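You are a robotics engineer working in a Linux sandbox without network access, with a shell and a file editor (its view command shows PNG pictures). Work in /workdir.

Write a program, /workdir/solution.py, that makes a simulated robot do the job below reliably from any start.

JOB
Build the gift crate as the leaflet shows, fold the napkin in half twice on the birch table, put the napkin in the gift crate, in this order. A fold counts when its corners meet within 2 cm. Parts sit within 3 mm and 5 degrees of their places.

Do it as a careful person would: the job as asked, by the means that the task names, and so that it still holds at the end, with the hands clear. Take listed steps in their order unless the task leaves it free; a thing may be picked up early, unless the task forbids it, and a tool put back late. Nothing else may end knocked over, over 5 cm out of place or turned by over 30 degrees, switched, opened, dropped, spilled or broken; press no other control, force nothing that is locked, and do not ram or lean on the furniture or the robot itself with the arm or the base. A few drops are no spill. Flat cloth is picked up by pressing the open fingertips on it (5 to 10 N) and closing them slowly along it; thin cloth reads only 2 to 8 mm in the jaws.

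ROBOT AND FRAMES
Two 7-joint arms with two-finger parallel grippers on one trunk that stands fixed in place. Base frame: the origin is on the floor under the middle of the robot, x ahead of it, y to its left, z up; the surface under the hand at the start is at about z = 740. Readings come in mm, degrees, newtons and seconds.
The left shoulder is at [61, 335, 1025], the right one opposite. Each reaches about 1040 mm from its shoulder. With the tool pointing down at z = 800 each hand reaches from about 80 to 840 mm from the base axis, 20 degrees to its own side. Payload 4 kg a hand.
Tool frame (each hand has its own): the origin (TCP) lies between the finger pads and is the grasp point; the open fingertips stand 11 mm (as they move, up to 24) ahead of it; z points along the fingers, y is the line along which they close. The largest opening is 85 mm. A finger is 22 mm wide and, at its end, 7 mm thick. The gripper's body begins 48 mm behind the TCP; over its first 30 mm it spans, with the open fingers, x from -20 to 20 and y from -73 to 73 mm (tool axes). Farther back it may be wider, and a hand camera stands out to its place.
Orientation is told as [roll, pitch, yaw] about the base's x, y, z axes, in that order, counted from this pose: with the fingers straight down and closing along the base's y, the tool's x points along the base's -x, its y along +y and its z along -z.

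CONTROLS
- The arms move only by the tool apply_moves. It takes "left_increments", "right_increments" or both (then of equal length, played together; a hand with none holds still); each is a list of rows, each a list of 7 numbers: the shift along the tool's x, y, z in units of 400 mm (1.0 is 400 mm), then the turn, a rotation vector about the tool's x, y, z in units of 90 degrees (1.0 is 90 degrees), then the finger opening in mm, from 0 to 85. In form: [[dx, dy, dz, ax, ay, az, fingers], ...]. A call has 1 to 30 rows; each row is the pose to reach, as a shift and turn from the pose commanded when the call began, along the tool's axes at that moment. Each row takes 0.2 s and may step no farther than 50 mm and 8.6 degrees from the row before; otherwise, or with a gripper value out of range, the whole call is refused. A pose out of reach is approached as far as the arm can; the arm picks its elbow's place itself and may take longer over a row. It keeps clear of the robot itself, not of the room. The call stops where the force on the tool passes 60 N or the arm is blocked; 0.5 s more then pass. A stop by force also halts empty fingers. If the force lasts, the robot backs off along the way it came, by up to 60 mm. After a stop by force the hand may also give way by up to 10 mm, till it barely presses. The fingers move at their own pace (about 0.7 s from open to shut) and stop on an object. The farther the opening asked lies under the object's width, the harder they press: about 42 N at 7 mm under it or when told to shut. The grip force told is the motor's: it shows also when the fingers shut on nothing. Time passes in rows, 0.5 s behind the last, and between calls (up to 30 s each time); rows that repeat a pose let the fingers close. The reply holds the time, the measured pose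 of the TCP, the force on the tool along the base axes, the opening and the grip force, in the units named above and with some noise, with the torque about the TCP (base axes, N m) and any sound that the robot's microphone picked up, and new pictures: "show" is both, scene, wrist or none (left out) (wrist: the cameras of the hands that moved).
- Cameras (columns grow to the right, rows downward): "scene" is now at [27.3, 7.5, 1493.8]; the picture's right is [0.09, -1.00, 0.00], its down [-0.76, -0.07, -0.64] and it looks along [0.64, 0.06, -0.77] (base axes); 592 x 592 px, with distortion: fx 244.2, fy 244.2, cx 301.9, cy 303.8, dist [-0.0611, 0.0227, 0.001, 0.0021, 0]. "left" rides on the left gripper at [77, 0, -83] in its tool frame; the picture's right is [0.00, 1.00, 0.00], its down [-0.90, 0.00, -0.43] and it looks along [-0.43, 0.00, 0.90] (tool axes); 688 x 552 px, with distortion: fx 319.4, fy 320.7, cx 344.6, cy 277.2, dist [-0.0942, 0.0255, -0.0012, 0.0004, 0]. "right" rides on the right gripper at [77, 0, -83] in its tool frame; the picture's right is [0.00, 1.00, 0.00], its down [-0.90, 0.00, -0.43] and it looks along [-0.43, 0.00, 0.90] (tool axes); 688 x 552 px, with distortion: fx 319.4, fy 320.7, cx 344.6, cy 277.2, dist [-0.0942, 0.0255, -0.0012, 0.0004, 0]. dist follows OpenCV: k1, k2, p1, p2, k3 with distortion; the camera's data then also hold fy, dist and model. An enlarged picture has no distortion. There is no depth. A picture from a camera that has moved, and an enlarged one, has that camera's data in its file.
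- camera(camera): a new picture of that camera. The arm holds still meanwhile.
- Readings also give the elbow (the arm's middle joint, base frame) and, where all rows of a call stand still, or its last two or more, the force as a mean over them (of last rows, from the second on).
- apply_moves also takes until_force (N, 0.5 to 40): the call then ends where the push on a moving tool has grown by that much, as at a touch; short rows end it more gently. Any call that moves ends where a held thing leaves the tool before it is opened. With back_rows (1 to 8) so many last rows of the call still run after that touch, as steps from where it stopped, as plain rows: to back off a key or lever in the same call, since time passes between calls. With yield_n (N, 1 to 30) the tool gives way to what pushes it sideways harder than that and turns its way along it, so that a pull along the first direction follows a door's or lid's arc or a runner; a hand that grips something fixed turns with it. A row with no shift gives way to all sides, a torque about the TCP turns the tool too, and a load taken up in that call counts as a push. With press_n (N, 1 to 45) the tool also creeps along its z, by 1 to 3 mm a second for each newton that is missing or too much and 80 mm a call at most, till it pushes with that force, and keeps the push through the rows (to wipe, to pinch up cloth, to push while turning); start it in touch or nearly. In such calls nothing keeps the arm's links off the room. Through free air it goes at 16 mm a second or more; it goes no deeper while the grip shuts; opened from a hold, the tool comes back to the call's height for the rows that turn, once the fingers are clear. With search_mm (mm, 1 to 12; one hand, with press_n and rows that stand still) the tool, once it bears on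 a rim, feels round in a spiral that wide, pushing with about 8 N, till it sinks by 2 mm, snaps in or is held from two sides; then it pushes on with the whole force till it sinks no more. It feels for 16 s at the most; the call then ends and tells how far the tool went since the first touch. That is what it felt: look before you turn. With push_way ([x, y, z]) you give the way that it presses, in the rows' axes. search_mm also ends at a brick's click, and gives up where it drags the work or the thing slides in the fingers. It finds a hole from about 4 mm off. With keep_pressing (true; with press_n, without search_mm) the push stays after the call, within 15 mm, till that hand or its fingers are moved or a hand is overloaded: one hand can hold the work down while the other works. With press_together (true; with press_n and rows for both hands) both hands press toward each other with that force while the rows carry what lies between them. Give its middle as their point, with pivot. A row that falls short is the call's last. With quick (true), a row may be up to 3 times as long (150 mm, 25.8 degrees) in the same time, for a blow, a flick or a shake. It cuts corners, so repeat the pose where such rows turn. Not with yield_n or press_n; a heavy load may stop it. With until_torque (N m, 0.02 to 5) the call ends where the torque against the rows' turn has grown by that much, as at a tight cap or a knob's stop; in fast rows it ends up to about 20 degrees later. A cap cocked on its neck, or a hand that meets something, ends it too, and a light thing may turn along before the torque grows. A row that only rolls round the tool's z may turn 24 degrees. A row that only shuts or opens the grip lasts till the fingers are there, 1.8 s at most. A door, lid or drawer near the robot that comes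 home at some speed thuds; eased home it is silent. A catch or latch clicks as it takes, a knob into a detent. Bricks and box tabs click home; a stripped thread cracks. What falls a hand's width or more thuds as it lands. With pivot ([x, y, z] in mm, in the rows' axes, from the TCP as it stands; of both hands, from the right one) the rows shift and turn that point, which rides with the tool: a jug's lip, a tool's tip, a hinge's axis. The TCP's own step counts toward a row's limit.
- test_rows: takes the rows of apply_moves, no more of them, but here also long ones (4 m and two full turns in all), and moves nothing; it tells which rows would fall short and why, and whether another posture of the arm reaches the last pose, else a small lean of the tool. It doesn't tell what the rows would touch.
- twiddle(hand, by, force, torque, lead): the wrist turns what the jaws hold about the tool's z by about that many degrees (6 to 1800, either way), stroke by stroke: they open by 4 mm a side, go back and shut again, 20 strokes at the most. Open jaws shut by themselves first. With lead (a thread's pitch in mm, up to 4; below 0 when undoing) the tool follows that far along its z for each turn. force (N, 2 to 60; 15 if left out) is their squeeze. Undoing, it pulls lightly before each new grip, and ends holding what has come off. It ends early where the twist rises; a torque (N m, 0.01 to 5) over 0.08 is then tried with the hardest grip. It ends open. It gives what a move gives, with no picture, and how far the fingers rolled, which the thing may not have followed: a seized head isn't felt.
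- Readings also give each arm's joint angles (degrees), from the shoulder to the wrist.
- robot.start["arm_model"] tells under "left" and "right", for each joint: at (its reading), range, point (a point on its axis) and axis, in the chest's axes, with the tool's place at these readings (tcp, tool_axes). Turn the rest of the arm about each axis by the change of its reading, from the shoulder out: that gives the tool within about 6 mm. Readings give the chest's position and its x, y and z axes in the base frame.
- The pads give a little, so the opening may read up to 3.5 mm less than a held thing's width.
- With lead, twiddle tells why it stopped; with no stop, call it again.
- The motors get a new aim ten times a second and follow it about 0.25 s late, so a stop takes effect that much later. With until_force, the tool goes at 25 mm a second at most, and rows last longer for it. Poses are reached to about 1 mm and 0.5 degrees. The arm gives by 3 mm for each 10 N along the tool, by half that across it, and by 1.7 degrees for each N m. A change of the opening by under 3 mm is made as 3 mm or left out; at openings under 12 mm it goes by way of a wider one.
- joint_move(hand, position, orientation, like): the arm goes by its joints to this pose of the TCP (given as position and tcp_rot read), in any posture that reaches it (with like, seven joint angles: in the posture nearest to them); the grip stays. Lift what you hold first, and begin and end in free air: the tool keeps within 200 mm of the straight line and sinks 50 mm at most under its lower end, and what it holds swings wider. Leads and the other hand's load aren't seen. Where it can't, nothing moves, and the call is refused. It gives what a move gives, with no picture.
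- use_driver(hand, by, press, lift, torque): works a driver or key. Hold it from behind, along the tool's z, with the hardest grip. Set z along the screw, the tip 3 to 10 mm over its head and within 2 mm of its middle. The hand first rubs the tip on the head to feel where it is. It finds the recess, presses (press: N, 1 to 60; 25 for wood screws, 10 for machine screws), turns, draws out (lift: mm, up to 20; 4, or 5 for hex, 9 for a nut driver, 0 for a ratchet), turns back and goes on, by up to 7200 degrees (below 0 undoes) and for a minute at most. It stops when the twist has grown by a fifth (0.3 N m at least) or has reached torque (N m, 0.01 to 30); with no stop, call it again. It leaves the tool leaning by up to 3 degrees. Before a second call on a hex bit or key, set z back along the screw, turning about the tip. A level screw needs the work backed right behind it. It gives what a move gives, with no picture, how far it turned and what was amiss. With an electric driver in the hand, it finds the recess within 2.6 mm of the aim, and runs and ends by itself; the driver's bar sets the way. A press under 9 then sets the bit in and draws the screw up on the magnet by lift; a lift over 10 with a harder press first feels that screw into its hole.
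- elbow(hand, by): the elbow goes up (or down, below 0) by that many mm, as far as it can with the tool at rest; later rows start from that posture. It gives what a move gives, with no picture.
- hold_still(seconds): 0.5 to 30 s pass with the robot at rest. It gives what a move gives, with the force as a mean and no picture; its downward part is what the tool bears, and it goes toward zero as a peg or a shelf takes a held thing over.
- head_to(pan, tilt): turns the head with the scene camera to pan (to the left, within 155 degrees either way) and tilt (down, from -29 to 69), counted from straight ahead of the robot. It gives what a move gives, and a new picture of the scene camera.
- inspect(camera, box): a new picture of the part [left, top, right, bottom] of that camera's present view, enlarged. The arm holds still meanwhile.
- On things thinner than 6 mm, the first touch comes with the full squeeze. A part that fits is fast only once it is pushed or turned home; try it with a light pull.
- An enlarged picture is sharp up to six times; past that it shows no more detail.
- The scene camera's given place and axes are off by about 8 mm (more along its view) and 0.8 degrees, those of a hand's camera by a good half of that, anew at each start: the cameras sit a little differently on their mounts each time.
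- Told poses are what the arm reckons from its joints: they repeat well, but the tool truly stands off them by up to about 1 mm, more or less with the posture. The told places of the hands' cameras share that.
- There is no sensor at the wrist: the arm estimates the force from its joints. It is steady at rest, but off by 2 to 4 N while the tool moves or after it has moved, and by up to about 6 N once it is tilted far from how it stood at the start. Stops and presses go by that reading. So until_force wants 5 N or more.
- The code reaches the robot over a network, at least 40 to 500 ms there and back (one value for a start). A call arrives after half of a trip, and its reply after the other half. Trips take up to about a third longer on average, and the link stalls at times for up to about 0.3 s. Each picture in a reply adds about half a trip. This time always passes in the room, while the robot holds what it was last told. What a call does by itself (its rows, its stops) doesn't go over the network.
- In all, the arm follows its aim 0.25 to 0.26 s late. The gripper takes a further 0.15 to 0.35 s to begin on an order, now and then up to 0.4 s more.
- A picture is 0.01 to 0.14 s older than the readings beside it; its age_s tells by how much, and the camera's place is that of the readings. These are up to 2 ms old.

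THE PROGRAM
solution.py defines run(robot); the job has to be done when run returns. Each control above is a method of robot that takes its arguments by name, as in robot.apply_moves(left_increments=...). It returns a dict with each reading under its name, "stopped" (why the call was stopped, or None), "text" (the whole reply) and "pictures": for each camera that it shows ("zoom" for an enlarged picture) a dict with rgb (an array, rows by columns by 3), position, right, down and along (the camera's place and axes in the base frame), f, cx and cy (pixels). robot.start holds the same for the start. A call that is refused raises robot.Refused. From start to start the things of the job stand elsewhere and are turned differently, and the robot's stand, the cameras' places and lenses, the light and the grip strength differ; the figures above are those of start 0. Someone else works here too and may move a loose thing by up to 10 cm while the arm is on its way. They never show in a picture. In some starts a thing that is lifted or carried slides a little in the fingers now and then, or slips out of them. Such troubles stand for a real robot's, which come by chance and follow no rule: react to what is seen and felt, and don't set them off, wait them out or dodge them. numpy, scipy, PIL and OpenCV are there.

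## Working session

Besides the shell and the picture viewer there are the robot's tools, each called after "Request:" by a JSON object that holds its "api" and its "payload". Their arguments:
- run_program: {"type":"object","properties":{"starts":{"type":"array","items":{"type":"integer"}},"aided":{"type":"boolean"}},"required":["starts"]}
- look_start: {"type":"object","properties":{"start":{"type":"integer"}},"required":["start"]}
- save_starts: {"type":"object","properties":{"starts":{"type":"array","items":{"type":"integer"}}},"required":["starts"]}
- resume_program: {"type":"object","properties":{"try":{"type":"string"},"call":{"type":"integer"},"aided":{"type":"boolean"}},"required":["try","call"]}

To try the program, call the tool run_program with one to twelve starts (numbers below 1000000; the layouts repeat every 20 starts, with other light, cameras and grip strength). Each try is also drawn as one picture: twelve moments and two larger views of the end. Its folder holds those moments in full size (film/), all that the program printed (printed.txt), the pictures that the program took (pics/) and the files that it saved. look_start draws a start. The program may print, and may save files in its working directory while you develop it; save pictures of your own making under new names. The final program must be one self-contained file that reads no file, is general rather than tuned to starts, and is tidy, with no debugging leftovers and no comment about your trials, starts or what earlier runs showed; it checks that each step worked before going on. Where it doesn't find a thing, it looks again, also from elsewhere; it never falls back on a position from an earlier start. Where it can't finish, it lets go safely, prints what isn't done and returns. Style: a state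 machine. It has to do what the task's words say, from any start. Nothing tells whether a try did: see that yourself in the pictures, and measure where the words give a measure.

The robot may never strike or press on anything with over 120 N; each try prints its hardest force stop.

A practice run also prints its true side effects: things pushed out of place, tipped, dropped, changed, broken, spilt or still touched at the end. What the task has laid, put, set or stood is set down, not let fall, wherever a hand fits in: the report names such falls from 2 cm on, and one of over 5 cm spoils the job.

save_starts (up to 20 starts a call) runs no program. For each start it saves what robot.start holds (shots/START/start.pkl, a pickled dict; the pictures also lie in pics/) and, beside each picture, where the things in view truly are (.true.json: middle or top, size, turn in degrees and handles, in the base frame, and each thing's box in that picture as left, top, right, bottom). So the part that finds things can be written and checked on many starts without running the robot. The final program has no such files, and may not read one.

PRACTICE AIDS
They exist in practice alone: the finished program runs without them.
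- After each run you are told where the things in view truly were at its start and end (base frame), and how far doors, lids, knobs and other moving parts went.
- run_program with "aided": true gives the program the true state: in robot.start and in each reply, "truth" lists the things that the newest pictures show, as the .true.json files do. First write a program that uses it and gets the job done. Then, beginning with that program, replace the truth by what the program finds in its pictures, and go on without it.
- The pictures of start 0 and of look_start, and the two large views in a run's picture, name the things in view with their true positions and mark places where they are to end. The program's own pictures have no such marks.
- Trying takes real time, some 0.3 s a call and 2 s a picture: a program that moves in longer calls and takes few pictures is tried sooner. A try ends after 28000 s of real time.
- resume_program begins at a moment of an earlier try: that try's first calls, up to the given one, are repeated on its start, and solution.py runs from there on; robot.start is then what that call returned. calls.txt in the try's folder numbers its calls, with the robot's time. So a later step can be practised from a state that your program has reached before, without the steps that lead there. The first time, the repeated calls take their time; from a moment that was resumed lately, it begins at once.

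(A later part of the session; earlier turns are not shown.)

```bash
cd /workdir; cat src/f_build.py src/z_run.py
```

```text
# ---------------------------------------------------------------- building the crate

SLAT_OPENING = 26.0     # the open fingers fit between two slats in a row
GRIP_DEPTH = 7.5        # how far the fingertips reach down a slat's sides
GRIP_OFFSET = 18.0      # from the slat's middle toward the camera, which then sees a hole
CARRY_HEIGHT = 112.0    # of the TCP over the table: a held slat passes over the pegs

# Where the right hand looks for things from, as (x, y, height over the table); the first two mostly show all.
STATIONS = [(450, -380, 320), (430, -100, 320), (380, -560, 320), (620, -430, 330), (330, -200, 320), (420, 120, 320)]


def planned_hold(colour, offset, lean):
    """A slat in the tool's frame, gripped off its middle and with the hand leaning along it."""
    along, down = turn([0, 1, 0], lean)[:, [0, 2]].T
    middle = fingertip_reach(SLAT_WIDTH) * UP + down * (11 * abs(along[2]) - GRIP_DEPTH) - along * offset
    return Slat(colour, [middle + along * HOLE_SPAN / 2 * end for end in (-1, 1)])


def pose_for(slat, hold):
    """The tool's pose at which a slat held that way lies at the given place."""
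    axes = slat.axes() @ hold.axes(-UP).T
    return slat.middle - axes @ hold.middle, axes


def raised(pose, by):
    return pose[0] + UP * by, pose[1]


class Builder:
    """The states that build the crate with the right hand. Each returns the state that follows."""

    def __init__(self, work, then):
        self.work, self.hand, self.then = work, work.right, then
        self.step = 0           # slats in place
        self.loose = []         # slats seen lying about
        self.vacated = []       # level places from which slats were taken
        self.blocked = []       # points beside which the fingers did not get down
        self.slat = self.hold = self.grasp = self.place = None
        self.misses = 0

    @property
    def colour(self):
        return LEAFLET[self.step][0]

    def built(self):
        return [self.work.crate.place_of(step) for step in range(self.step)]

    def travel(self, pose, opening=None):
        balls = HAND_BALLS
        if self.hold:
            balls = np.vstack([balls, np.column_stack([np.linspace(*self.hold.holes, 7), np.full(7, 16.0)])])
        self.work.travel(self.hand, pose, self.work.table_z + CARRY_HEIGHT, opening, balls)

    def look_from(self, station):
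        x, y, height = station
        self.travel((np.array([x, y, self.work.table_z + height], float), tool_axes(-90)), 85)
        return self.hand.look()

    def note_slats(self, view):
        """Adds the slats in a view to those known; of two sightings the more complete one is kept."""
        grid = Grid((150, -750), (900, 350), self.work.table_z + 15, 2.5)
        for slat in find_slats(view, grid, self.built()):
            twins = [k for k in self.loose if k.colour == slat.colour and abs(k.along @ slat.along) > 0.98
                     and k.gap_to(slat.middle) < 10]
            if not twins or dist(*slat.holes) > dist(*twins[0].holes) + 8:
                self.loose = [k for k in self.loose if k not in twins] + [slat]

    def get_to_know(self):
        """Finds the slats, sets the hand's camera right by their holes, and finds the leaflet."""
        work, views = self.work, []
        self.loose = []
        self.hand.cast = colour_cast(self.look_from(STATIONS[-1]), np.array([410, 205, work.table_z]))
        for station in STATIONS:
            views.append(self.look_from(station))
            self.note_slats(views[-1])
            if len(views) >= 2 and len(self.loose) >= 6:
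                stand, fit = find_stand(views, work.table_z)
                if fit > 0.5:
                    break
        else:
            raise Trouble("the slats or the leaflet were not found")
        work.stand = stand
        middle = np.median([slat.middle for slat in self.loose], 0)
        for yaw, lean, shift in ((-90, 20, (20, 40, 125)), (-130, -22, (30, 0, 175)), (-180, 0, (0, 0, 145)),
                                 (-20, 0, (0, 0, 165)), (-90, 0, (20, 20, 145))):
            self.travel((middle + shift, tool_axes(yaw, lean)))
            views.append(self.hand.look())
        mount, holes = calibrate(views[-5:], self.loose)
        dbg('mount', mount, len(holes), np.median(holes[:, 2]), 'stand', work.stand.corner, fit, self.hand.cast)
        if len(holes) < 8:
            return self.get_to_know
        self.hand.mount = mount
        work.table_z = float(np.median(holes[:, 2])) - SLAT_HEIGHT - BOARD_HEIGHT
        self.loose = []
        for view in views[:-5]:
            view.set_mount(mount)
            self.note_slats(view)
        work.stand, _ = find_stand(views[:-5], work.table_z)
        work.locate_crate(self.hand, 0, views[1:2])
        return self.choose_slat

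    def survey(self):
        """Looks for the loose slats anew."""
        self.hold, self.loose, self.blocked = None, [], []
        self.work.locate_crate(self.hand, self.step)
        for station in STATIONS:
            self.note_slats(self.look_from(station))
            if len(self.loose) >= len(LEAFLET) - self.step and any(k.colour == self.colour for k in self.loose):
                break
        if not any(slat.colour == self.colour for slat in self.loose):
            raise Trouble(f"no loose {self.colour} slat was found")
        return self.choose_slat

    def best_grasp(self, slat, room=None):
        """The cheapest way to take a slat, as (cost, slat with its second hole on the camera's side, hold).

        room tells how much free room lies round points at the slat's level.
        """
        best = (np.inf, None, None)
        for way, offset, lean in itertools.product((slat, slat.reversed()),
                                                   (GRIP_OFFSET, 32, 0, -35, 60, -70, 85, -90, 110, -110),
                                                   (0, 12, -12, 20, -20, 28, -28, -36)):
            hold = planned_hold(slat.colour, offset, lean)
            position, axes = pose_for(way, hold)
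            cost = abs(offset - GRIP_OFFSET) / 40 + abs(lean) / 10 + 4 * (not self.fit_to_place(hold))
            cost += abs(self.hand.wrist_yaw(axes) + 110) / 200
            cost += sum(8 * max(0.0, 1 - dist(way.points(offset)[:2], spot[:2]) / 130) for spot in self.blocked)
            tried = any(dist(way.points(offset)[:2], spot[:2]) < 25 for spot in self.blocked)
            if tried or cost >= best[0] or not self.hand.reaches(position, axes):
                continue
            cost += max(0.0, 14 - self.work.stand.gap_to_hand(position, axes)) * 1.5
            if self.work.crate.covers(position + axes @ [77, 0, -83], 35) and lean > 12:
                cost += 6
            if room:
                fingers = way.points(offset + np.array([-11, 0, 11])[:, None], [-20, -13, 13, 20])
                cost += max(0.0, 3 - room(fingers).min()) * 3
            if cost < best[0]:
                best = (cost, way, hold)
        return best

    @staticmethod
    def fit_to_place(hold):
        """Whether a slat held this way can be measured and threaded onto the pegs."""
        return 5 < -hold.middle[0] < 55 and abs(hold.along[2]) < 0.16 and hold.middle[2] < 26

    def choose_slat(self):
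        """Chooses the easiest slat of the colour that the leaflet asks for next."""
        fitting = [slat for slat in self.loose if slat.colour == self.colour]
        if not fitting:
            return self.survey
        middle = np.median([slat.middle for slat in self.loose], 0)
        plans = [(self.best_grasp(slat), slat) for slat in fitting]
        (cost, way, _), chosen = min(plans, key=lambda plan: plan[0][0] + dist(plan[1].middle, middle) / 200)
        if way is None:
            raise Trouble("a slat lies out of reach")
        self.loose.remove(chosen)
        self.slat = way
        return self.inspect_slat

    def look_at_slat(self, aside, height):
        """A picture from above the slat, as low as the arm and the leaflet allow, and the slat in it."""
        axes = tool_axes(yaw_of(self.slat.along) + 180)
        shifts = [aside, -aside, aside / 2, -aside / 2, 0.0]
        for z, shift in itertools.product(self.slat.middle[2] + height + np.arange(0, 200, 20), shifts):
            position = at_height(self.slat.points(0.0, shift * np.sign(self.slat.axes()[0, 1] + 1e-6)), z)
            if self.hand.reaches(position, axes) and self.work.stand.gap_to_hand(position, axes) > 18:
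                break
        self.travel((position, axes), 80)
        view = self.hand.look()
        grid = Grid(self.slat.middle - 190, self.slat.middle + 190, self.slat.middle[2], 1.5)
        near = [slat for slat in find_slats(view, grid, self.built(), [self.colour])
                if self.slat.gap_to(slat.holes).mean() < 20]
        seen = min(near, key=lambda slat: self.slat.gap_to(slat.holes).mean(), default=None)
        if seen and dist(seen.middle, self.slat.middle) > 10:
            self.slat, self.blocked = seen if seen.along @ self.slat.along > 0 else seen.reversed(), []
        return view, seen

    def inspect_slat(self):
        """Measures the chosen slat from two sides and plans the grasp."""
        tries = self.work.visits["inspect_slat"]
        sightings = [self.look_at_slat(55 * (-1) ** tries, 145), self.look_at_slat(0, 100 + 10 * tries)]
        slat = all(rough for _, rough in sightings) and measure_slat(sightings)
        if not slat:
            dbg('not measured', [r and r.holes for _, r in sightings])
            return self.survey
        view = sightings[1][0]
        grid = Grid(slat.middle - 150, slat.middle + 150, slat.middle[2], 1.0)
        taken = np.maximum(paint(view, grid.points, "purple"), paint(view, grid.points, "orange")) > 0.5
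        taken = ndimage.binary_opening(taken & (slat.gap_to(grid.points) > 2.5), iterations=2)
        taken[0, 0] = True
        room = ndimage.distance_transform_edt(~taken)
        cost, self.slat, self.grasp = self.best_grasp(slat, lambda points: grid.read(room, points))
        if self.slat is None:
            raise Trouble("a slat lies out of reach")
        dbg('slat', self.colour, self.slat.holes.ravel(), 'cost', cost, 'hold', self.grasp.middle, self.grasp.along)
        return self.take_slat

    def take_slat(self):
        hand, pose = self.hand, pose_for(self.slat, self.grasp)
        self.travel(raised(pose, 45), SLAT_OPENING)
        hand.go(raised(pose, 16), step=20)
        hand.settle(*raised(pose, 16))
        hand.feel(*pose)
        dbg('down', pose[0], st(hand))
        if hand.position[2] > pose[0][2] + 3.5:
            self.blocked.append(hand.position + hand.axes[:, 2] * fingertip_reach(SLAT_OPENING))
            hand.go(raised(pose, 45))
            return self.inspect_slat
        hand.grip(0)
        dbg('grip', st(hand))
        if not 7 < hand.width < SLAT_WIDTH + 2.5:
            hand.grip(SLAT_OPENING)
            hand.go(raised(pose, 45))
            return self.survey
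        if abs(self.slat.along[2]) < 0.01 and not self.work.crate.covers(self.slat.holes).any():
            self.vacated.append(self.slat)
        self.hold, self.blocked = self.grasp, []
        hand.go(raised(pose, 25), step=12)
        return self.aim_slat if self.fit_to_place(self.hold) else self.regrip_slat

    def check_hold(self, view):
        """Measures how the slat lies in the fingers. Tells whether it is fit to be threaded."""
        if self.hand.width < 7:
            raise Interrupted("the slat has left the fingers")
        self.hold, whole = see_held_slat(view, self.hand.pose, self.hold) or (self.hold, False)
        dbg('held', self.hold.middle, self.hold.along * 100, whole)
        return whole and self.fit_to_place(self.hold)

    def regrip_slat(self):
        """Sets the slat down where another has lain, to take it again in the usual way."""
        hand = self.hand
        if abs(self.hold.along[2]) < 0.16:
            self.check_hold(hand.look())
        spots = [way for spot in self.vacated for way in (spot, spot.reversed())
                 if all(other.gap_to(np.linspace(*spot.holes, 20)).min() > 14 for other in self.loose)
                 and hand.reaches(*pose_for(way, self.hold))
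                 and self.work.stand.gap_to_hand(*pose_for(way, self.hold)) > 14]
        if not spots:
            raise Trouble("there is no place to set a slat down")
        spot = min(spots, key=lambda way: self.best_grasp(way)[0] + dist(pose_for(way, self.hold)[1], hand.axes) / 5)
        pose = pose_for(spot, self.hold)
        self.travel(raised(pose, 45))
        hand.go(raised(pose, 14), step=20)
        hand.feel(*raised(pose, -4))
        dbg('set down', pose[0], st(hand))
        hand.grip(SLAT_OPENING)
        self.hold = None
        hand.go(raised(pose, 45), step=20)
        self.vacated = [other for other in self.vacated if dist(other.middle, spot.middle) > 1]
        self.slat = self.best_grasp(spot)[1]
        return self.inspect_slat

    def aim_slat(self):
        """Measures the slat and the pegs in one picture, from over the crate's middle."""
        work, hand = self.work, self.hand
        side = work.crate.place_of(self.step)
        way = min((side, side.reversed()), key=lambda way: abs(hand.wrist_yaw(pose_for(way, self.hold)[1]) + 135))
        over_middle = Slat(self.colour, way.holes - way.middle + at_height(work.crate.middle, work.table_z + 98))
        position, axes = pose_for(over_middle, planned_hold(self.colour, 0, 0))
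        self.travel((position + axes[:, 0] * GRIP_OFFSET, axes))
        view = hand.look()
        if not self.check_hold(view):
            return self.regrip_slat
        near = [k for k, peg in enumerate(work.crate.pegs()) if (peg - work.crate.middle) @ way.along > 0]
        if not work.measure_crate(hand, view, work.crate, self.step, 4, near):
            work.locate_crate(hand, self.step)
            if dist(work.crate.place_of(self.step).holes, side.holes) > 6:
                return self.aim_slat
        self.place = work.crate.place_of(self.step)
        if self.place.along @ way.along < 0:
            self.place = self.place.reversed()
        return self.thread_slat

    def thread_slat(self):
        """Lowers the slat until the pegs' tips stand in its holes, and checks that they do."""
        hand, crate = self.hand, self.work.crate
        position, axes = pose_for(self.place, self.hold)
        if self.misses > 1:
            position = position + heading(110 * self.misses) * 1.5
        on_tips = crate.middle[2] + PEG_HEIGHT + SLAT_HEIGHT - self.place.middle[2]
        above = raised((position, axes), on_tips + 6)
        hand.go((at_height(position, max(hand.position[2], above[0][2])), axes), above, step=25)
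        hand.settle(*above)
        dbg('hover', hand.position - above[0], np.degrees(Rotation.from_matrix(axes @ hand.axes.T).as_rotvec()))
        before = self.hold
        hand.feel(*raised((position, axes), on_tips - 11))
        dbg('thread', hand.position - position, on_tips, st(hand))
        view = hand.look()
        fit_to_go_on = self.check_hold(view)
        height = hand.position[2] - position[2]
        peg = at_height(self.place.holes[1], crate.middle[2])
        in_hole = peg_in_hole(view, peg, self.place.middle[2] + height)
        dbg('in hole', in_hole)
        if fit_to_go_on and height < on_tips - 6 and abs(self.hold.along[2] - before.along[2]) < 0.045 and in_hole > 0.1:
            return self.seat_slat
        self.misses += 1
        hand.go(raised((position, axes), on_tips + 25), step=10)
        return self.aim_slat

    def seat_slat(self):
        """Lowers the slat along the pegs until it rests, and lets go."""
        hand = self.hand
        seat = at_height(hand.position, pose_for(self.place, self.hold)[0][2])
        for _ in range(3):
            hand.feel(seat - UP * 2, hand.axes, 7, 3.5)
            dbg('seat', hand.position - seat, st(hand))
            if hand.position[2] < seat[2] + 2.5:
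                break
        hand.grip(SLAT_OPENING)
        self.hold = None
        hand.go(raised(hand.pose, 20), step=10)
        return self.check_slat

    def check_slat(self):
        """Looks at the crate from above: every slat so far has to sit in its place."""
        work = self.work
        view = work.locate_crate(self.hand, self.step + 1)
        if not slat_sits(view, work.crate.place_of(self.step)):
            dbg('does not sit')
            return self.survey
        self.step, self.misses = self.step + 1, 0
        work.note_progress(f"{self.step} of {len(LEAFLET)} slats are in place")
        return self.choose_slat if self.step < len(LEAFLET) else self.then

    def recover(self):
        """After a stopped move: carries on with the slat if it is still held, else looks round."""
        self.hand.rise(self.hand.position[2] + 30)
        if self.hold and self.hand.width > 7:
            return self.aim_slat if self.fit_to_place(self.hold) else self.regrip_slat
        return self.survey if self.work.crate else self.get_to_know


# ---------------------------------------------------------------- the job

class Work:
    """The hands, and what is known of the table and the things on it."""

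    def __init__(self, robot):
        self.robot = robot
        self.left, self.right = Hand(robot, "left"), Hand(robot, "right")
        self.table_z = 740.0
        self.stand = self.crate = None
        self.built = len(LEAFLET)
        self.progress = "nothing is built"
        self.visits = collections.Counter()

    def note_progress(self, text):
        self.progress = text
        self.visits.clear()
        dbg('==', text, self.right.reply['time_s'])

    def travel(self, hand, pose, lowest, opening=None, balls=HAND_BALLS):
        """To a pose, no lower than given on the way. Goes round the leaflet, and makes wide turns in the open."""
        start, end = ((at_height(p, max(p[2], lowest)), axes) for p, axes in (hand.pose, pose))
        spin = abs(hand.wrist_yaw(end[1]) - hand.wrist_yaw(start[1]))
        stops = [start, end]
        if dist(start[0][:2], end[0][:2]) < 5 and hand.position[2] > pose[0][2] and dist(start[1], end[1]) < 0.1:
            stops = []
        elif self.stand:
            if spin > 60 and min(dist(p[:2], hand.shoulder[:2]) for p in (start[0], end[0])) < 320:
                open_spot = self.stand.in_front(np.array([450.0, end[0][1], max(start[0][2], end[0][2])]))
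                stops = [start, (open_spot, start[1]), (open_spot, end[1]), end]
            gaps = [self.stand.gap_to_hand(*way, balls) for way in [start] + hand.path(stops, 15)]
            if min(gaps) < min(20, gaps[0] - 2, gaps[-1] - 2):
                stops[1:1] = [(self.stand.in_front(start[0]), start[1])]
                stops[-1:-1] = [(self.stand.in_front(end[0]), end[1])]
        hand.go(*stops, pose, opening=opening)

    def measure_crate(self, hand, view, guess, built, reach, pegs=(0, 1, 2, 3)):
        """Takes the crate's pose from its pegs, enlarging them if they are faint. Tells whether they showed."""
        crate, fits = fit_crate([view], guess, built, reach, pegs)
        dbg('crate', crate.middle, round(crate.yaw, 2), fits)
        if np.median(fits) < 0.3 or (len(pegs) == 2 and fits.min() < 0.3):
            zooms = [hand.look_closer(view, np.array([foot, foot + UP * PEG_HEIGHT]), 60)
                     for foot in guess.pegs()[list(pegs)]]
            crate, fits = fit_crate(zooms, guess, built, reach, pegs)
            dbg('crate zoom', crate.middle, round(crate.yaw, 2), fits)
            if np.sort(fits)[len(pegs) // 4] < 0.22:
                return False
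        self.crate = crate
        return True

    def locate_crate(self, hand, built, views=()):
        """Measures the crate from above; where it is not as last seen, looks for it. Returns the last picture."""
        stations = itertools.chain(views, STATIONS[1:] + STATIONS[:1])
        guess, reach = self.crate, 4
        while True:
            if guess:
                yaw = nearest_turn(guess.yaw, hand.wrist_yaw(hand.axes), 90)
                self.travel(hand, (guess.middle + UP * 180, tool_axes(yaw)), self.table_z + CARRY_HEIGHT,
                            min(hand.opening, SLAT_OPENING))
                view = hand.look()
                if self.measure_crate(hand, view, guess, built, reach):
                    return view
            view = next(stations, None)
            if view is None:
                raise Trouble("the crate was not found")
            if not isinstance(view, View):
                self.travel(hand, (np.array(view) + UP * self.table_z, tool_axes(-90)), self.table_z + CARRY_HEIGHT)
                view = hand.look()
            grid = Grid((200, -500), (720, 280), self.table_z + BASE_HEIGHT, 2.5)
            guess, fit = find_crate(view, grid, built, self.crate.yaw if self.crate else 0.0)
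            dbg('find crate', guess.middle, guess.yaw, fit)
            guess, reach = (guess if fit > 0.25 else None), 10

    def make_ready(self):
        """Brings the left hand out of the way and the right arm into its working posture."""
        self.left.rise(1060)
        self.left.go((np.array([400, 420, 1080.0]), tool_axes(40)))
        self.right.rise(1060)
        self.right.take_posture(np.array([450, -380, 1060.0]), -90)
        return Builder(self, Folder(self).get_to_know).get_to_know

    def recover(self):
        return self.make_ready

    def let_go_safely(self):
        """Sets down what the hands hold, opens them and lifts them."""
        holding = [hand for hand in (self.left, self.right) if hand.opening == 0 and hand.width > LEAST_PINCH]
        for hand in holding * 3:
            if not hand.stopped:
                hand.feel(hand.position - UP * np.clip(hand.tip[2] - self.table_z - 4, 0, 120), hand.axes)
        for hand in holding:
            hand.grip(SLAT_OPENING)
        for hand in (self.left, self.right):
            hand.command(hand.path([raised(hand.pose, max(0.0, self.table_z + 130 - hand.position[2]))], 20))


def run(robot):
    work = Work(robot)
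    state = work.make_ready
    try:
        while state:
            work.visits[state.__name__] += 1
            if work.visits[state.__name__] > 8:
                raise Trouble(f"{state.__name__} keeps failing")
            try:
                dbg('-', state.__name__)
                state = state()
            except (Interrupted, robot.Refused) as why:
                dbg('INTERRUPTED', why, st(work.right))
                state = state.__self__.recover
        print("The crate is built and the folded napkin lies in it.")
    except Trouble as trouble:
        dbg('TROUBLE', trouble)
        work.let_go_safely()
        print(f"Not finished: {trouble}; {work.progress}.")
```

```bash
cd /workdir; cat src/d_cloth.py; ls dev; cat dev/lib53.py; cat dev/e60.py; cat dev/rs; cat dev/full; cat dev/mk; cat dev/util.py
```

```text
# ---------------------------------------------------------------- seeing the napkin

FIELD, STRIPE = 32.5, 7.5       # the check has 8 by 8 yellow fields and white stripes; two stripes are hems
HALF_SIDE = 152.0               # of the napkin as it lies on the table
TRAY_SIZE, TRAY_HEIGHT = np.array([170.0, 200.0]), 16.0


def yellow(view, points):
    """How surely (0 to 1) the points show the napkin's yellow fields."""
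    red, blue = view.tints(points)
    return ramp(blue, -0.38, -0.6) * ramp(red, 0.55, 0.45) * view.shows(points)


def table_edge(view, inside, outward, length):
    """How far outward from a point on the table its edge lies: the sharpest drop in brightness."""
    steps = np.arange(0, length, 1.0)
    points = inside + steps[:, None, None] * outward + np.arange(-70, 70, 4.0)[:, None] * np.cross(UP, outward)
    green = view.colours(points)[..., 1]
    drops = np.median((green[:-6] - green[6:]) * view.shows(points[6:]), 1)
    return float(steps[np.argmax(ndimage.gaussian_filter1d(drops, 1.5))] + 3)


class Tray:
    def __init__(self, middle, yaw):
        self.middle, self.yaw = np.array(middle, float), float(yaw)

    def gap_to(self, points):
        """From the rim outward; below 0 inside."""
        beyond = abs((np.asarray(points) - self.middle) @ turn(UP, self.yaw))[..., :2] - TRAY_SIZE / 2
        return np.linalg.norm(np.maximum(beyond, 0), axis=-1) + np.minimum(beyond.max(-1), 0)


def find_tray(view, about, reach):
    """The tray, full or empty, by its rim against the wood, and the fit (up to 1)."""
    grid = Grid(about - reach - 150, about + reach + 150, about[2], 1.5)
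    blue = view.tints(grid.points)[1]
    wood = ramp(blue, -0.06, -0.16) * ramp(blue, -0.62, -0.5) * view.shows(grid.points)
    other = (1 - wood) * view.shows(grid.points)
    shares = np.linspace(-0.8, 0.8, 14)[:, None]
    near = np.linalg.norm(grid.points - about, axis=-1) <= reach
    best = (-1.0, None)
    for yaw in np.arange(-45, 45, 1.5):
        outward = np.repeat([heading(yaw + side)[:2] for side in range(0, 360, 90)], len(shares), 0)
        rim = (outward @ turn(UP, yaw)[:2, :2] + np.tile(shares, (4, 1)) * (outward @ turn(UP, yaw - 90)[:2, :2]))
        rim = rim * TRAY_SIZE / 2 @ turn(UP, -yaw)[:2, :2]
        fits = near * (slid_mean(other, (rim - 2.5 * outward) / grid.step)
                       + slid_mean(wood, (rim + 3.5 * outward) / grid.step) - 1)
        if fits.max() > best[0]:
            best = (float(fits.max()), Tray(grid.point(peak(fits)), yaw))
    return best[1], best[0]


class Cloth:
    """The napkin in a picture, taken to lie level. The outline runs round its yellow fields."""

    def __init__(self, view, grid, allowed):
        self.view, self.grid = view, grid
        self.yellow = yellow(view, grid.points) * allowed
        fields = ndimage.binary_opening(self.yellow > 0.5, iterations=2).astype(np.uint8)
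        disc = cv2.getStructuringElement(cv2.MORPH_ELLIPSE, (int(24 / grid.step) | 1,) * 2)
        joined = cv2.morphologyEx(fields, cv2.MORPH_CLOSE, disc, borderValue=0)
        contours = cv2.findContours(joined, cv2.RETR_EXTERNAL, cv2.CHAIN_APPROX_NONE)[0]
        contour = max(contours, key=cv2.contourArea, default=np.zeros((1, 1, 2), np.int32))
        self.mask = cv2.fillPoly(np.zeros_like(fields), [contour], 1) > 0
        self.depth = (ndimage.distance_transform_edt(self.mask) - ndimage.distance_transform_edt(~self.mask)) * grid.step
        self.area = self.mask.sum() * grid.step ** 2
        self.middle = grid.points[self.mask].mean(0)
        self.yaw = self.weave()
        self.ahead, self.aside = heading(self.yaw), heading(self.yaw + 90)
        _, _, boxes, middles = cv2.connectedComponentsWithStats(fields * self.mask, connectivity=4)
        sizes = boxes[:, cv2.CC_STAT_AREA] * (grid.step / FIELD) ** 2
        self.fields = self.lattice(grid.point(middles[(sizes > 0.5) & (sizes < 1.3), ::-1]))
        self.count = int(np.isfinite(self.fields[..., 0]).sum())

    def weave(self):
        """The yaw, within 45 degrees of 0, along which the stripes run."""
        along_x, along_y = np.gradient(ndimage.gaussian_filter(self.yellow, 2 / self.grid.step))
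        slopes = (along_x + 1j * along_y)[self.mask]
        return float(np.degrees(np.angle((slopes ** 4 / (abs(slopes) ** 2 + 1e-9)).sum())) / 4)

    def lattice(self, middles):
        """The fields' middles in rows (away from the robot) and columns (to its left); NaN where none fits in."""
        best = {}
        for first in np.argsort(np.linalg.norm(middles - self.middle, axis=1))[:6]:
            found, queue = {(0, 0): first}, [(0, 0)]
            for row, column in queue:
                for more_rows, more_columns in ((1, 0), (-1, 0), (0, 1), (0, -1)):
                    cell = (row + more_rows, column + more_columns)
                    expected = middles[found[row, column]] + 38 * (more_rows * self.ahead + more_columns * self.aside)
                    gaps = np.linalg.norm(middles - expected, axis=1)
                    if cell not in found and gaps.min() < 11 and gaps.argmin() not in found.values():
                        found[cell] = gaps.argmin()
                        queue.append(cell)
            best = max(best, found, key=len)
        fields = np.full((41, 41, 3), np.nan)
        for (row, column), k in best.items():
            fields[row + 20, column + 20] = middles[k]
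        seen = np.isfinite(fields[..., 0])
        return fields[seen.sum(1) >= 3][:, seen.sum(0) >= 2]

    def farthest(self, yaw, inset, least_x=0.0):
        """Of the points that lie so far inside the outline, the farthest in a direction."""
        points = self.grid.points[self.depth >= min(inset, self.depth.max())]
        points = points[points[:, 0] >= min(least_x, points[:, 0].max())]
        return points[np.argmax(points @ heading(yaw))]

    def profile(self, image, point, way, steps, half_width):
        """An image's values along a strip, row by row."""
        aside = np.linspace(-half_width, half_width, 9)[:, None, None] * np.cross(UP, way)
        return self.grid.read(image.astype(np.float32), point + aside + steps[:, None] * way)

    def border(self, point, outward, half_width=14.0):
        """Where the outline lies, seen from a point in the given direction."""
        steps = np.arange(-60, 340, 0.5)
        inside = self.profile(self.mask, point, outward, steps, half_width) > 0.5
        return point + outward * np.percentile(np.where(inside, steps, steps[0]).max(1), 65)

    def size(self, way):
        return dist(self.border(self.middle, way, 40), self.border(self.middle, -way, 40))

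    def stripe(self, point, across, reach=19.0):
        """The middle of the white stripe that lies nearest to a point, across the given direction."""
        steps = np.arange(-reach - 6, reach + 6, 0.5)
        white = 1 - np.median(self.profile(self.yellow, point, across, steps, 11), 0)
        rough = steps[np.argmax(ndimage.gaussian_filter1d(white, 5) * (abs(steps) <= reach))]
        return point + across * np.average(steps, weights=white * (abs(steps - rough) < 7) + 1e-9)

    def to_hem(self, way):
        """Of a direction and its opposite, the one in which the napkin ends with a white stripe."""
        def whiteness(outward):
            starts = self.middle + np.linspace(-0.3, 0.3, 9)[:, None] * np.cross(UP, way) * self.size(np.cross(UP, way))
            edges = np.array([self.border(start, outward, 5) for start in starts])
            return np.median(self.view.tints(edges + outward * 5)[1] - self.view.tints(edges + outward * 14)[1])

        dbg('hem', way, whiteness(way), whiteness(-way))
        return max((way, -way), key=whiteness)

    def still_shows_in(self, view):
        """Whether the napkin lies where it did, as far as another picture shows."""
        points, depth = self.grid.points[::3, ::3], self.depth[::3, ::3]
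        brightness, blue = view.colours(points)[..., 0], view.tints(points)[1]
        clear = view.shows(points) & (unit(view.position - points)[..., 2] > 0.6) & (depth > -50)
        clear &= brightness > 0.45 * np.percentile(np.append(brightness[clear], 0), 90)
        wood = np.percentile(np.append(blue[clear & (depth < -14)], -0.2), 70)
        bare = ndimage.binary_opening(clear & (blue > wood - 0.07), np.ones((6, 6))) & (depth > 10)
        stray = ndimage.binary_opening(clear & (yellow(view, points) > 0.5), np.ones((3, 3))) & (depth < -14)
        dbg('still', bare.sum(), stray.sum())
        return bare.sum() + stray.sum() < 25
at
bare.py
base.py
cs
e1.py
e10.py
e11.py
e12.py
e13.py
e14.py
e15.py
e16.py
e17.py
e18.py
e19.py
e2.py
e20.py
e21.py
e22.py
e23.py
e24.py
e25.py
e26.py
e27.py
e28.py
e29.py
e3.py
e30.py
e31.py
e32.py
e33.py
e34.py
e34a.py
e35a.py
e36a.py
e37a.py
e38a.py
e4.py
e40a.py
e41.py
e42.py
e43.py
e44.py
e45.py
e46.py
e47.py
e48.py
e49.py
e5.py
e50.py
e51.py
e52.py
e53.py
e54.py
e55.py
e56.py
e57.py
e58.py
e59.py
e6.py
e60.py
e7.py
e8.py
e9.py
evar.py
full
held.pkl
lastpics.py
layouts.py
lg
lib26.py
lib28.py
lib30.py
lib31.py
lib34.py
lib38.py
lib40.py
lib51.py
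lib53.py
m.py
mark
mk
mkv.sh
mounts.pkl
nap.py
none.py
o2.py
odd.sh
off.py
old
ortho.py
ov.py
plan_all.py
rl
rs
s2
see
sh
t1.py
t10.py
t11.py
t12.py
t13.py
t14.py
t15.py
t16.py
t17.py
t18.py
t19.py
t2.py
t20.py
t21.py
t3.py
t4.py
t5.py
t6.py
t7.py
t8.py
t9.py
util.py
uv.py
var
def side(f,P,d=200,lean=55,half=110):
    R=f.right; f.travel(R,R.within_reach(P,tool_axes(90,lean),d),85); v=R.look(); R.look_closer(v,np.array([P+[-half,0,0],P+[half,0,0]]),0)
def tipzoom(L):
    v=L.look(); L.look_closer(v,np.array([L.tip+L.axes[:,1]*45,L.tip-L.axes[:,1]*45]),0)
def transfer10(f,robot,q=48,tilt=1.0,inset=43,h=3,press=7,look=True,end=42):
    global FOUR_LAYERS
    FOUR_LAYERS=(2.0,14); L=f.left; w=f.work
    C=corners(robot); cloth=f.survey(at_height(C.mean(0)+[75,-45,0],740),200,5); ahead,aside=cloth.ahead,cloth.aside
    corner=cloth.border(cloth.middle+ahead*45,aside); edge=cloth.border(corner-aside*q,ahead,10); off=(edge-cloth.middle)@aside
    if not f.shove_up(cloth,edge,ahead,90,inset,h,press): return
    if look: tipzoom(L)
    a=np.degrees(np.arctan2(off,70))*tilt; t=L.tip; ax=L.axes
    back=-(ahead*np.cos(np.radians(a))+aside*np.sin(np.radians(a)))
    top=175+abs(a)*0.9
    L.go(*(L.within_reach(t+back*b+UP*u,turn(-ahead,a*s)@ax) for b,u,s in ((8,30,0.1),(70,115,0.6),(100,top,1))),step=13)
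    dbg('hang',L.width,a,tc(robot))
    yaw=nearest_turn(w.crate.yaw,0,90); A,S=heading(yaw),heading(yaw+90); trail=S-A*np.tan(np.radians(a))
    def over(k,hh,s): return L.within_reach(w.crate.middle+A*off-S*end+trail*(k+end)*np.cos(np.radians(a))+UP*hh,turn(S,a*s)@tool_axes(yaw))
    L.go(over(160,top,1),step=20); dbg('hang',L.width,tc(robot))
    if look: side(f,L.tip-UP*80,230,60); f.park_right()
    L.go(*(over(*s) for s in ((150,top-45,.9),(96,80,.5),(0,55,.3),(12-end,36,.15),(-end,8,0))),step=12); dbg('down',L.width,tc(robot))
    L.grip(36); L.go(raised(L.pose,80),step=15); f.look_at(w.crate.middle,0,140); dbg('END',tl())
def plough_q(f,robot,q,inset=43,h=3,press=7):
    global FOUR_LAYERS
    FOUR_LAYERS=(2.0,14)
    C=corners(robot); cloth=f.survey(at_height(C.mean(0)+[75,-45,0],740),200,5); ahead,aside=cloth.ahead,cloth.aside
    corner=cloth.border(cloth.middle+ahead*45,aside); edge=cloth.border(corner-aside*q,ahead,10); off=(edge-cloth.middle)@aside
    f.shove_up(cloth,edge,ahead,90,inset,h,press); return cloth,off
def transfer11(f,robot,q=60,end=42,low=12,lead=170,look=True,over=66):
    L=f.left; w=f.work; cloth,off=plough_q(f,robot,q)
    yaw=nearest_turn(w.crate.yaw,0,90); A,S=heading(yaw),heading(yaw+90)
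    p0=at_height(L.tip,740+low); p3=at_height(w.crate.middle+A*off+S*160,740+low)
    s=np.linspace(0,1,200)[:,None]; B=(1-s)**3*p0+3*s*(1-s)**2*(p0+cloth.ahead*lead)+3*s*s*(1-s)*(p3+S*110)+s**3*p3
    def at(k,hh): return w.crate.middle+A*off+S*k+UP*hh
    for a,b in zip([p3,at(112,over-11),at(80,over-11),at(0,50),at(12-end,36)],[at(112,over-11),at(80,over-11),at(0,50),at(12-end,36),at(-end,8)]): B=np.vstack([B,np.linspace(a,b,20)[1:]])
    tail=(p0-cloth.ahead*50)[:2]; P=[]
    for p in B:
        d=unit(p[:2]-tail); tail=p[:2]-d*50; P.append(L.within_reach(p,tool_axes(yaw_of(d)+90)))
    L.go(*P[:200:10],P[199],step=10); dbg('hang',L.width,L.tip,tc(robot))
    if look: spy(robot,L.tip+S*60,60)
    L.go(*P[200:238:6],P[237],step=10); dbg('hang',L.width,L.tip,tc(robot))
    if look: spy(robot,L.tip+S*60,60)
    L.go(*P[238::6],P[-1],step=10); dbg('down',L.width,tc(robot))
    L.grip(36); L.go(raised(L.pose,80),step=15); f.look_at(w.crate.middle,0,140); dbg('END',tl())
@resumed
def run(w,f,robot):
    w.built=10; T(f,robot,**V)
# usage: rs eN runs "assignments"
cd /workdir; (cat dev/layouts.py dev/lib38.py $(ls dev/lib5*.py) dev/$1.py; echo "$3") > dev/evar.py; bash dev/mk evar $2
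# usage: full "ORDER=..; VARS=.." ; full program, module constants overridden by layout
cd /workdir; (cat dev/layouts.py; cat <<'F'
_run=run
def run(robot):
    c=thing(robot.start,'gift crate') or thing(robot.camera(camera='scene'),'gift crate')
    k=min(LAYOUTS,key=lambda s:dist(LAYOUTS[s]['crate'][0][:2],c['centre'][:2]))
    V=VARS[(ORDER.index(k) if k in ORDER else 0)%len(VARS)]; globals().update(V); dbg('VAR',k,V)
    _run(robot)
F
echo "$1") > dev/evar.py; bash dev/mk evar
# usage: mk eN [run to restore from]
cd /workdir; cat src/*.py dev/util.py dev/$1.py > solution.py
if [ -n "$2" ]; then python3 - $2 >> solution.py <<'F'
import sys
exec(open('dev/off.py').read())
out={}
for r in sys.argv[1].split(','):
    s=run_start(r); c=tcrate(s); k=tstand(s); L=open(f'runs/{r}/log.txt').read()
    e=re.search(r'edges (.*)',L); t=re.search(r'tray \[(.*?)\] (\S+)',L)
    out[r]=dict(mountR=run_mount(r).tolist(),castR=[float(x) for x in re.findall(r'\[([^\]]*)\]',[l for l in L.split('\n') if l.startswith('mount [')][0])[-1].split()] if '\nmount [' in '\n'+L else [0.05,-0.1],crate=(c.middle.tolist(),c.yaw),stand=(k.corner.tolist(),yaw_of(k.axes[:,0])),mount=logvec(r,'mount L').tolist() if 'mount L' in L else None,cast=logvec(r,'cast').tolist() if e else None,
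      edges=[float(x) for x in e.group(1).split()] if e else None,tray=([float(x) for x in t.group(1).split()],float(t.group(2))) if t else None)
print('SAVED=',list(out.values()))
F
fi
python3 -c "import solution"
def thing(r,name):
    for t in r.get('truth',[]):
        if t['name']==name and 'centre' in t: return t
def nap(r):
    t=thing(r,'napkin')
    return None if t is None else (np.array(t['own_corners']).astype(int).tolist(),t['top_z'],t['lies_open'])
def dbg(*a):
    with open('log.txt','a') as f: print(*a,file=f)
def st(h): return f"t={h.reply['time_s']} {h.side} p={h.position} rot={h.reply[h.side+'_tcp_rot']} F={h.reply[h.side+'_ft_force']} w={h.width} q={np.round(h.joints).astype(int).tolist()} stop={h.stopped and h.stopped[:90]}"
np.set_printoptions(precision=2,suppress=True,linewidth=200)
def tc(robot):
    if 'truth' not in robot.start: return ''
    _seen(robot.camera(camera='scene')); return tl()
LAST={}
def _seen(r):
    LAST['r']=r; return r
def tl():
    t=thing(LAST['r'],'napkin')
    if t is None: return 'unseen'
    C=np.array(t['own_corners']); return f"T{C.round().astype(int).tolist()} d03={dist(C[0],C[3]):.0f} d12={dist(C[1],C[2]):.0f} all={max(dist(a,b) for a in C for b in C):.0f}"
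def drive(work,state):
    try:
        while state:
            work.visits[state.__name__] += 1
            if work.visits[state.__name__] > 8: raise Trouble(f"{state.__name__} keeps failing")
            try:
                dbg('-', state.__name__); state = state()
            except Interrupted as why:
                dbg('INTERRUPTED', why); state = state.__self__.recover
    except Trouble as trouble:
        dbg('TROUBLE',trouble)
def restore(robot,built=0):
    w=Work(robot); w.built=built
    c=thing(robot.camera(camera='scene'),'gift crate')
    S=min(SAVED,key=lambda s:dist(s['crate'][0][:2],c['centre'][:2])) if c else SAVED[0]
    w.crate=Crate(*S['crate']); w.stand=Stand(*S['stand']); f=Folder(w)
    if S['mount']:
        w.left.mount=np.array(S['mount']); w.left.cast=np.array(S['cast']); f.near_edge,f.left_edge,f.lane=S['edges']; f.tray=Tray(*S['tray'])
        w.right.mount=np.array(S['mountR']); w.right.cast=np.array(S['castR']); dbg('mount',w.right.mount,w.right.cast)
        dbg('mount L',w.left.mount); dbg('cast',w.left.cast); dbg('edges',*S['edges']); dbg('tray',f.tray.middle,f.tray.yaw)
    return w,f
def spy(robot,P,half=90):
    v=View(robot.camera(camera='scene')['pictures']['scene'])
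    u,w=v.project(np.array(P,float)); u=np.clip(u,half,592-half); w=np.clip(w,half,592-half)
    robot.inspect(camera='scene',box=[int(u-half),int(w-half),int(u+half),int(w+half)])
def shake(carry,v,n=2,hold=2):
    rows=[]
    for k in range(n):
        for sg in (1,-1): rows+=[carry.poses(carry.stop+np.r_[np.array(v)*sg,0,0,0])]*hold
    rows+=[carry.poses(carry.stop)]*4
    s=command_all(dict(zip(carry.hands,zip(*rows))),quick=True); dbg('shake',v,hold,s,[h.width for h in carry.hands],tc(carry.hands[0].robot))
def corners(robot): return np.array(thing(robot.camera(camera='scene'),'napkin')['own_corners'],float)
def unpinch(f,hands,opening,press=5):
    rows=[[0.0]*6+[float(x)] for x in (0,0,*np.arange(12,opening+1,3),opening,opening)]
    r=f.work.robot.apply_moves(**{h.side+'_increments':rows for h in hands},**({'press_n':press} if press else {}))
    for h in hands: h.note(r); h.opening=opening
def mark(robot,name): dbg('MARK',name,robot.hold_still(seconds=0.5)['time_s'])
```

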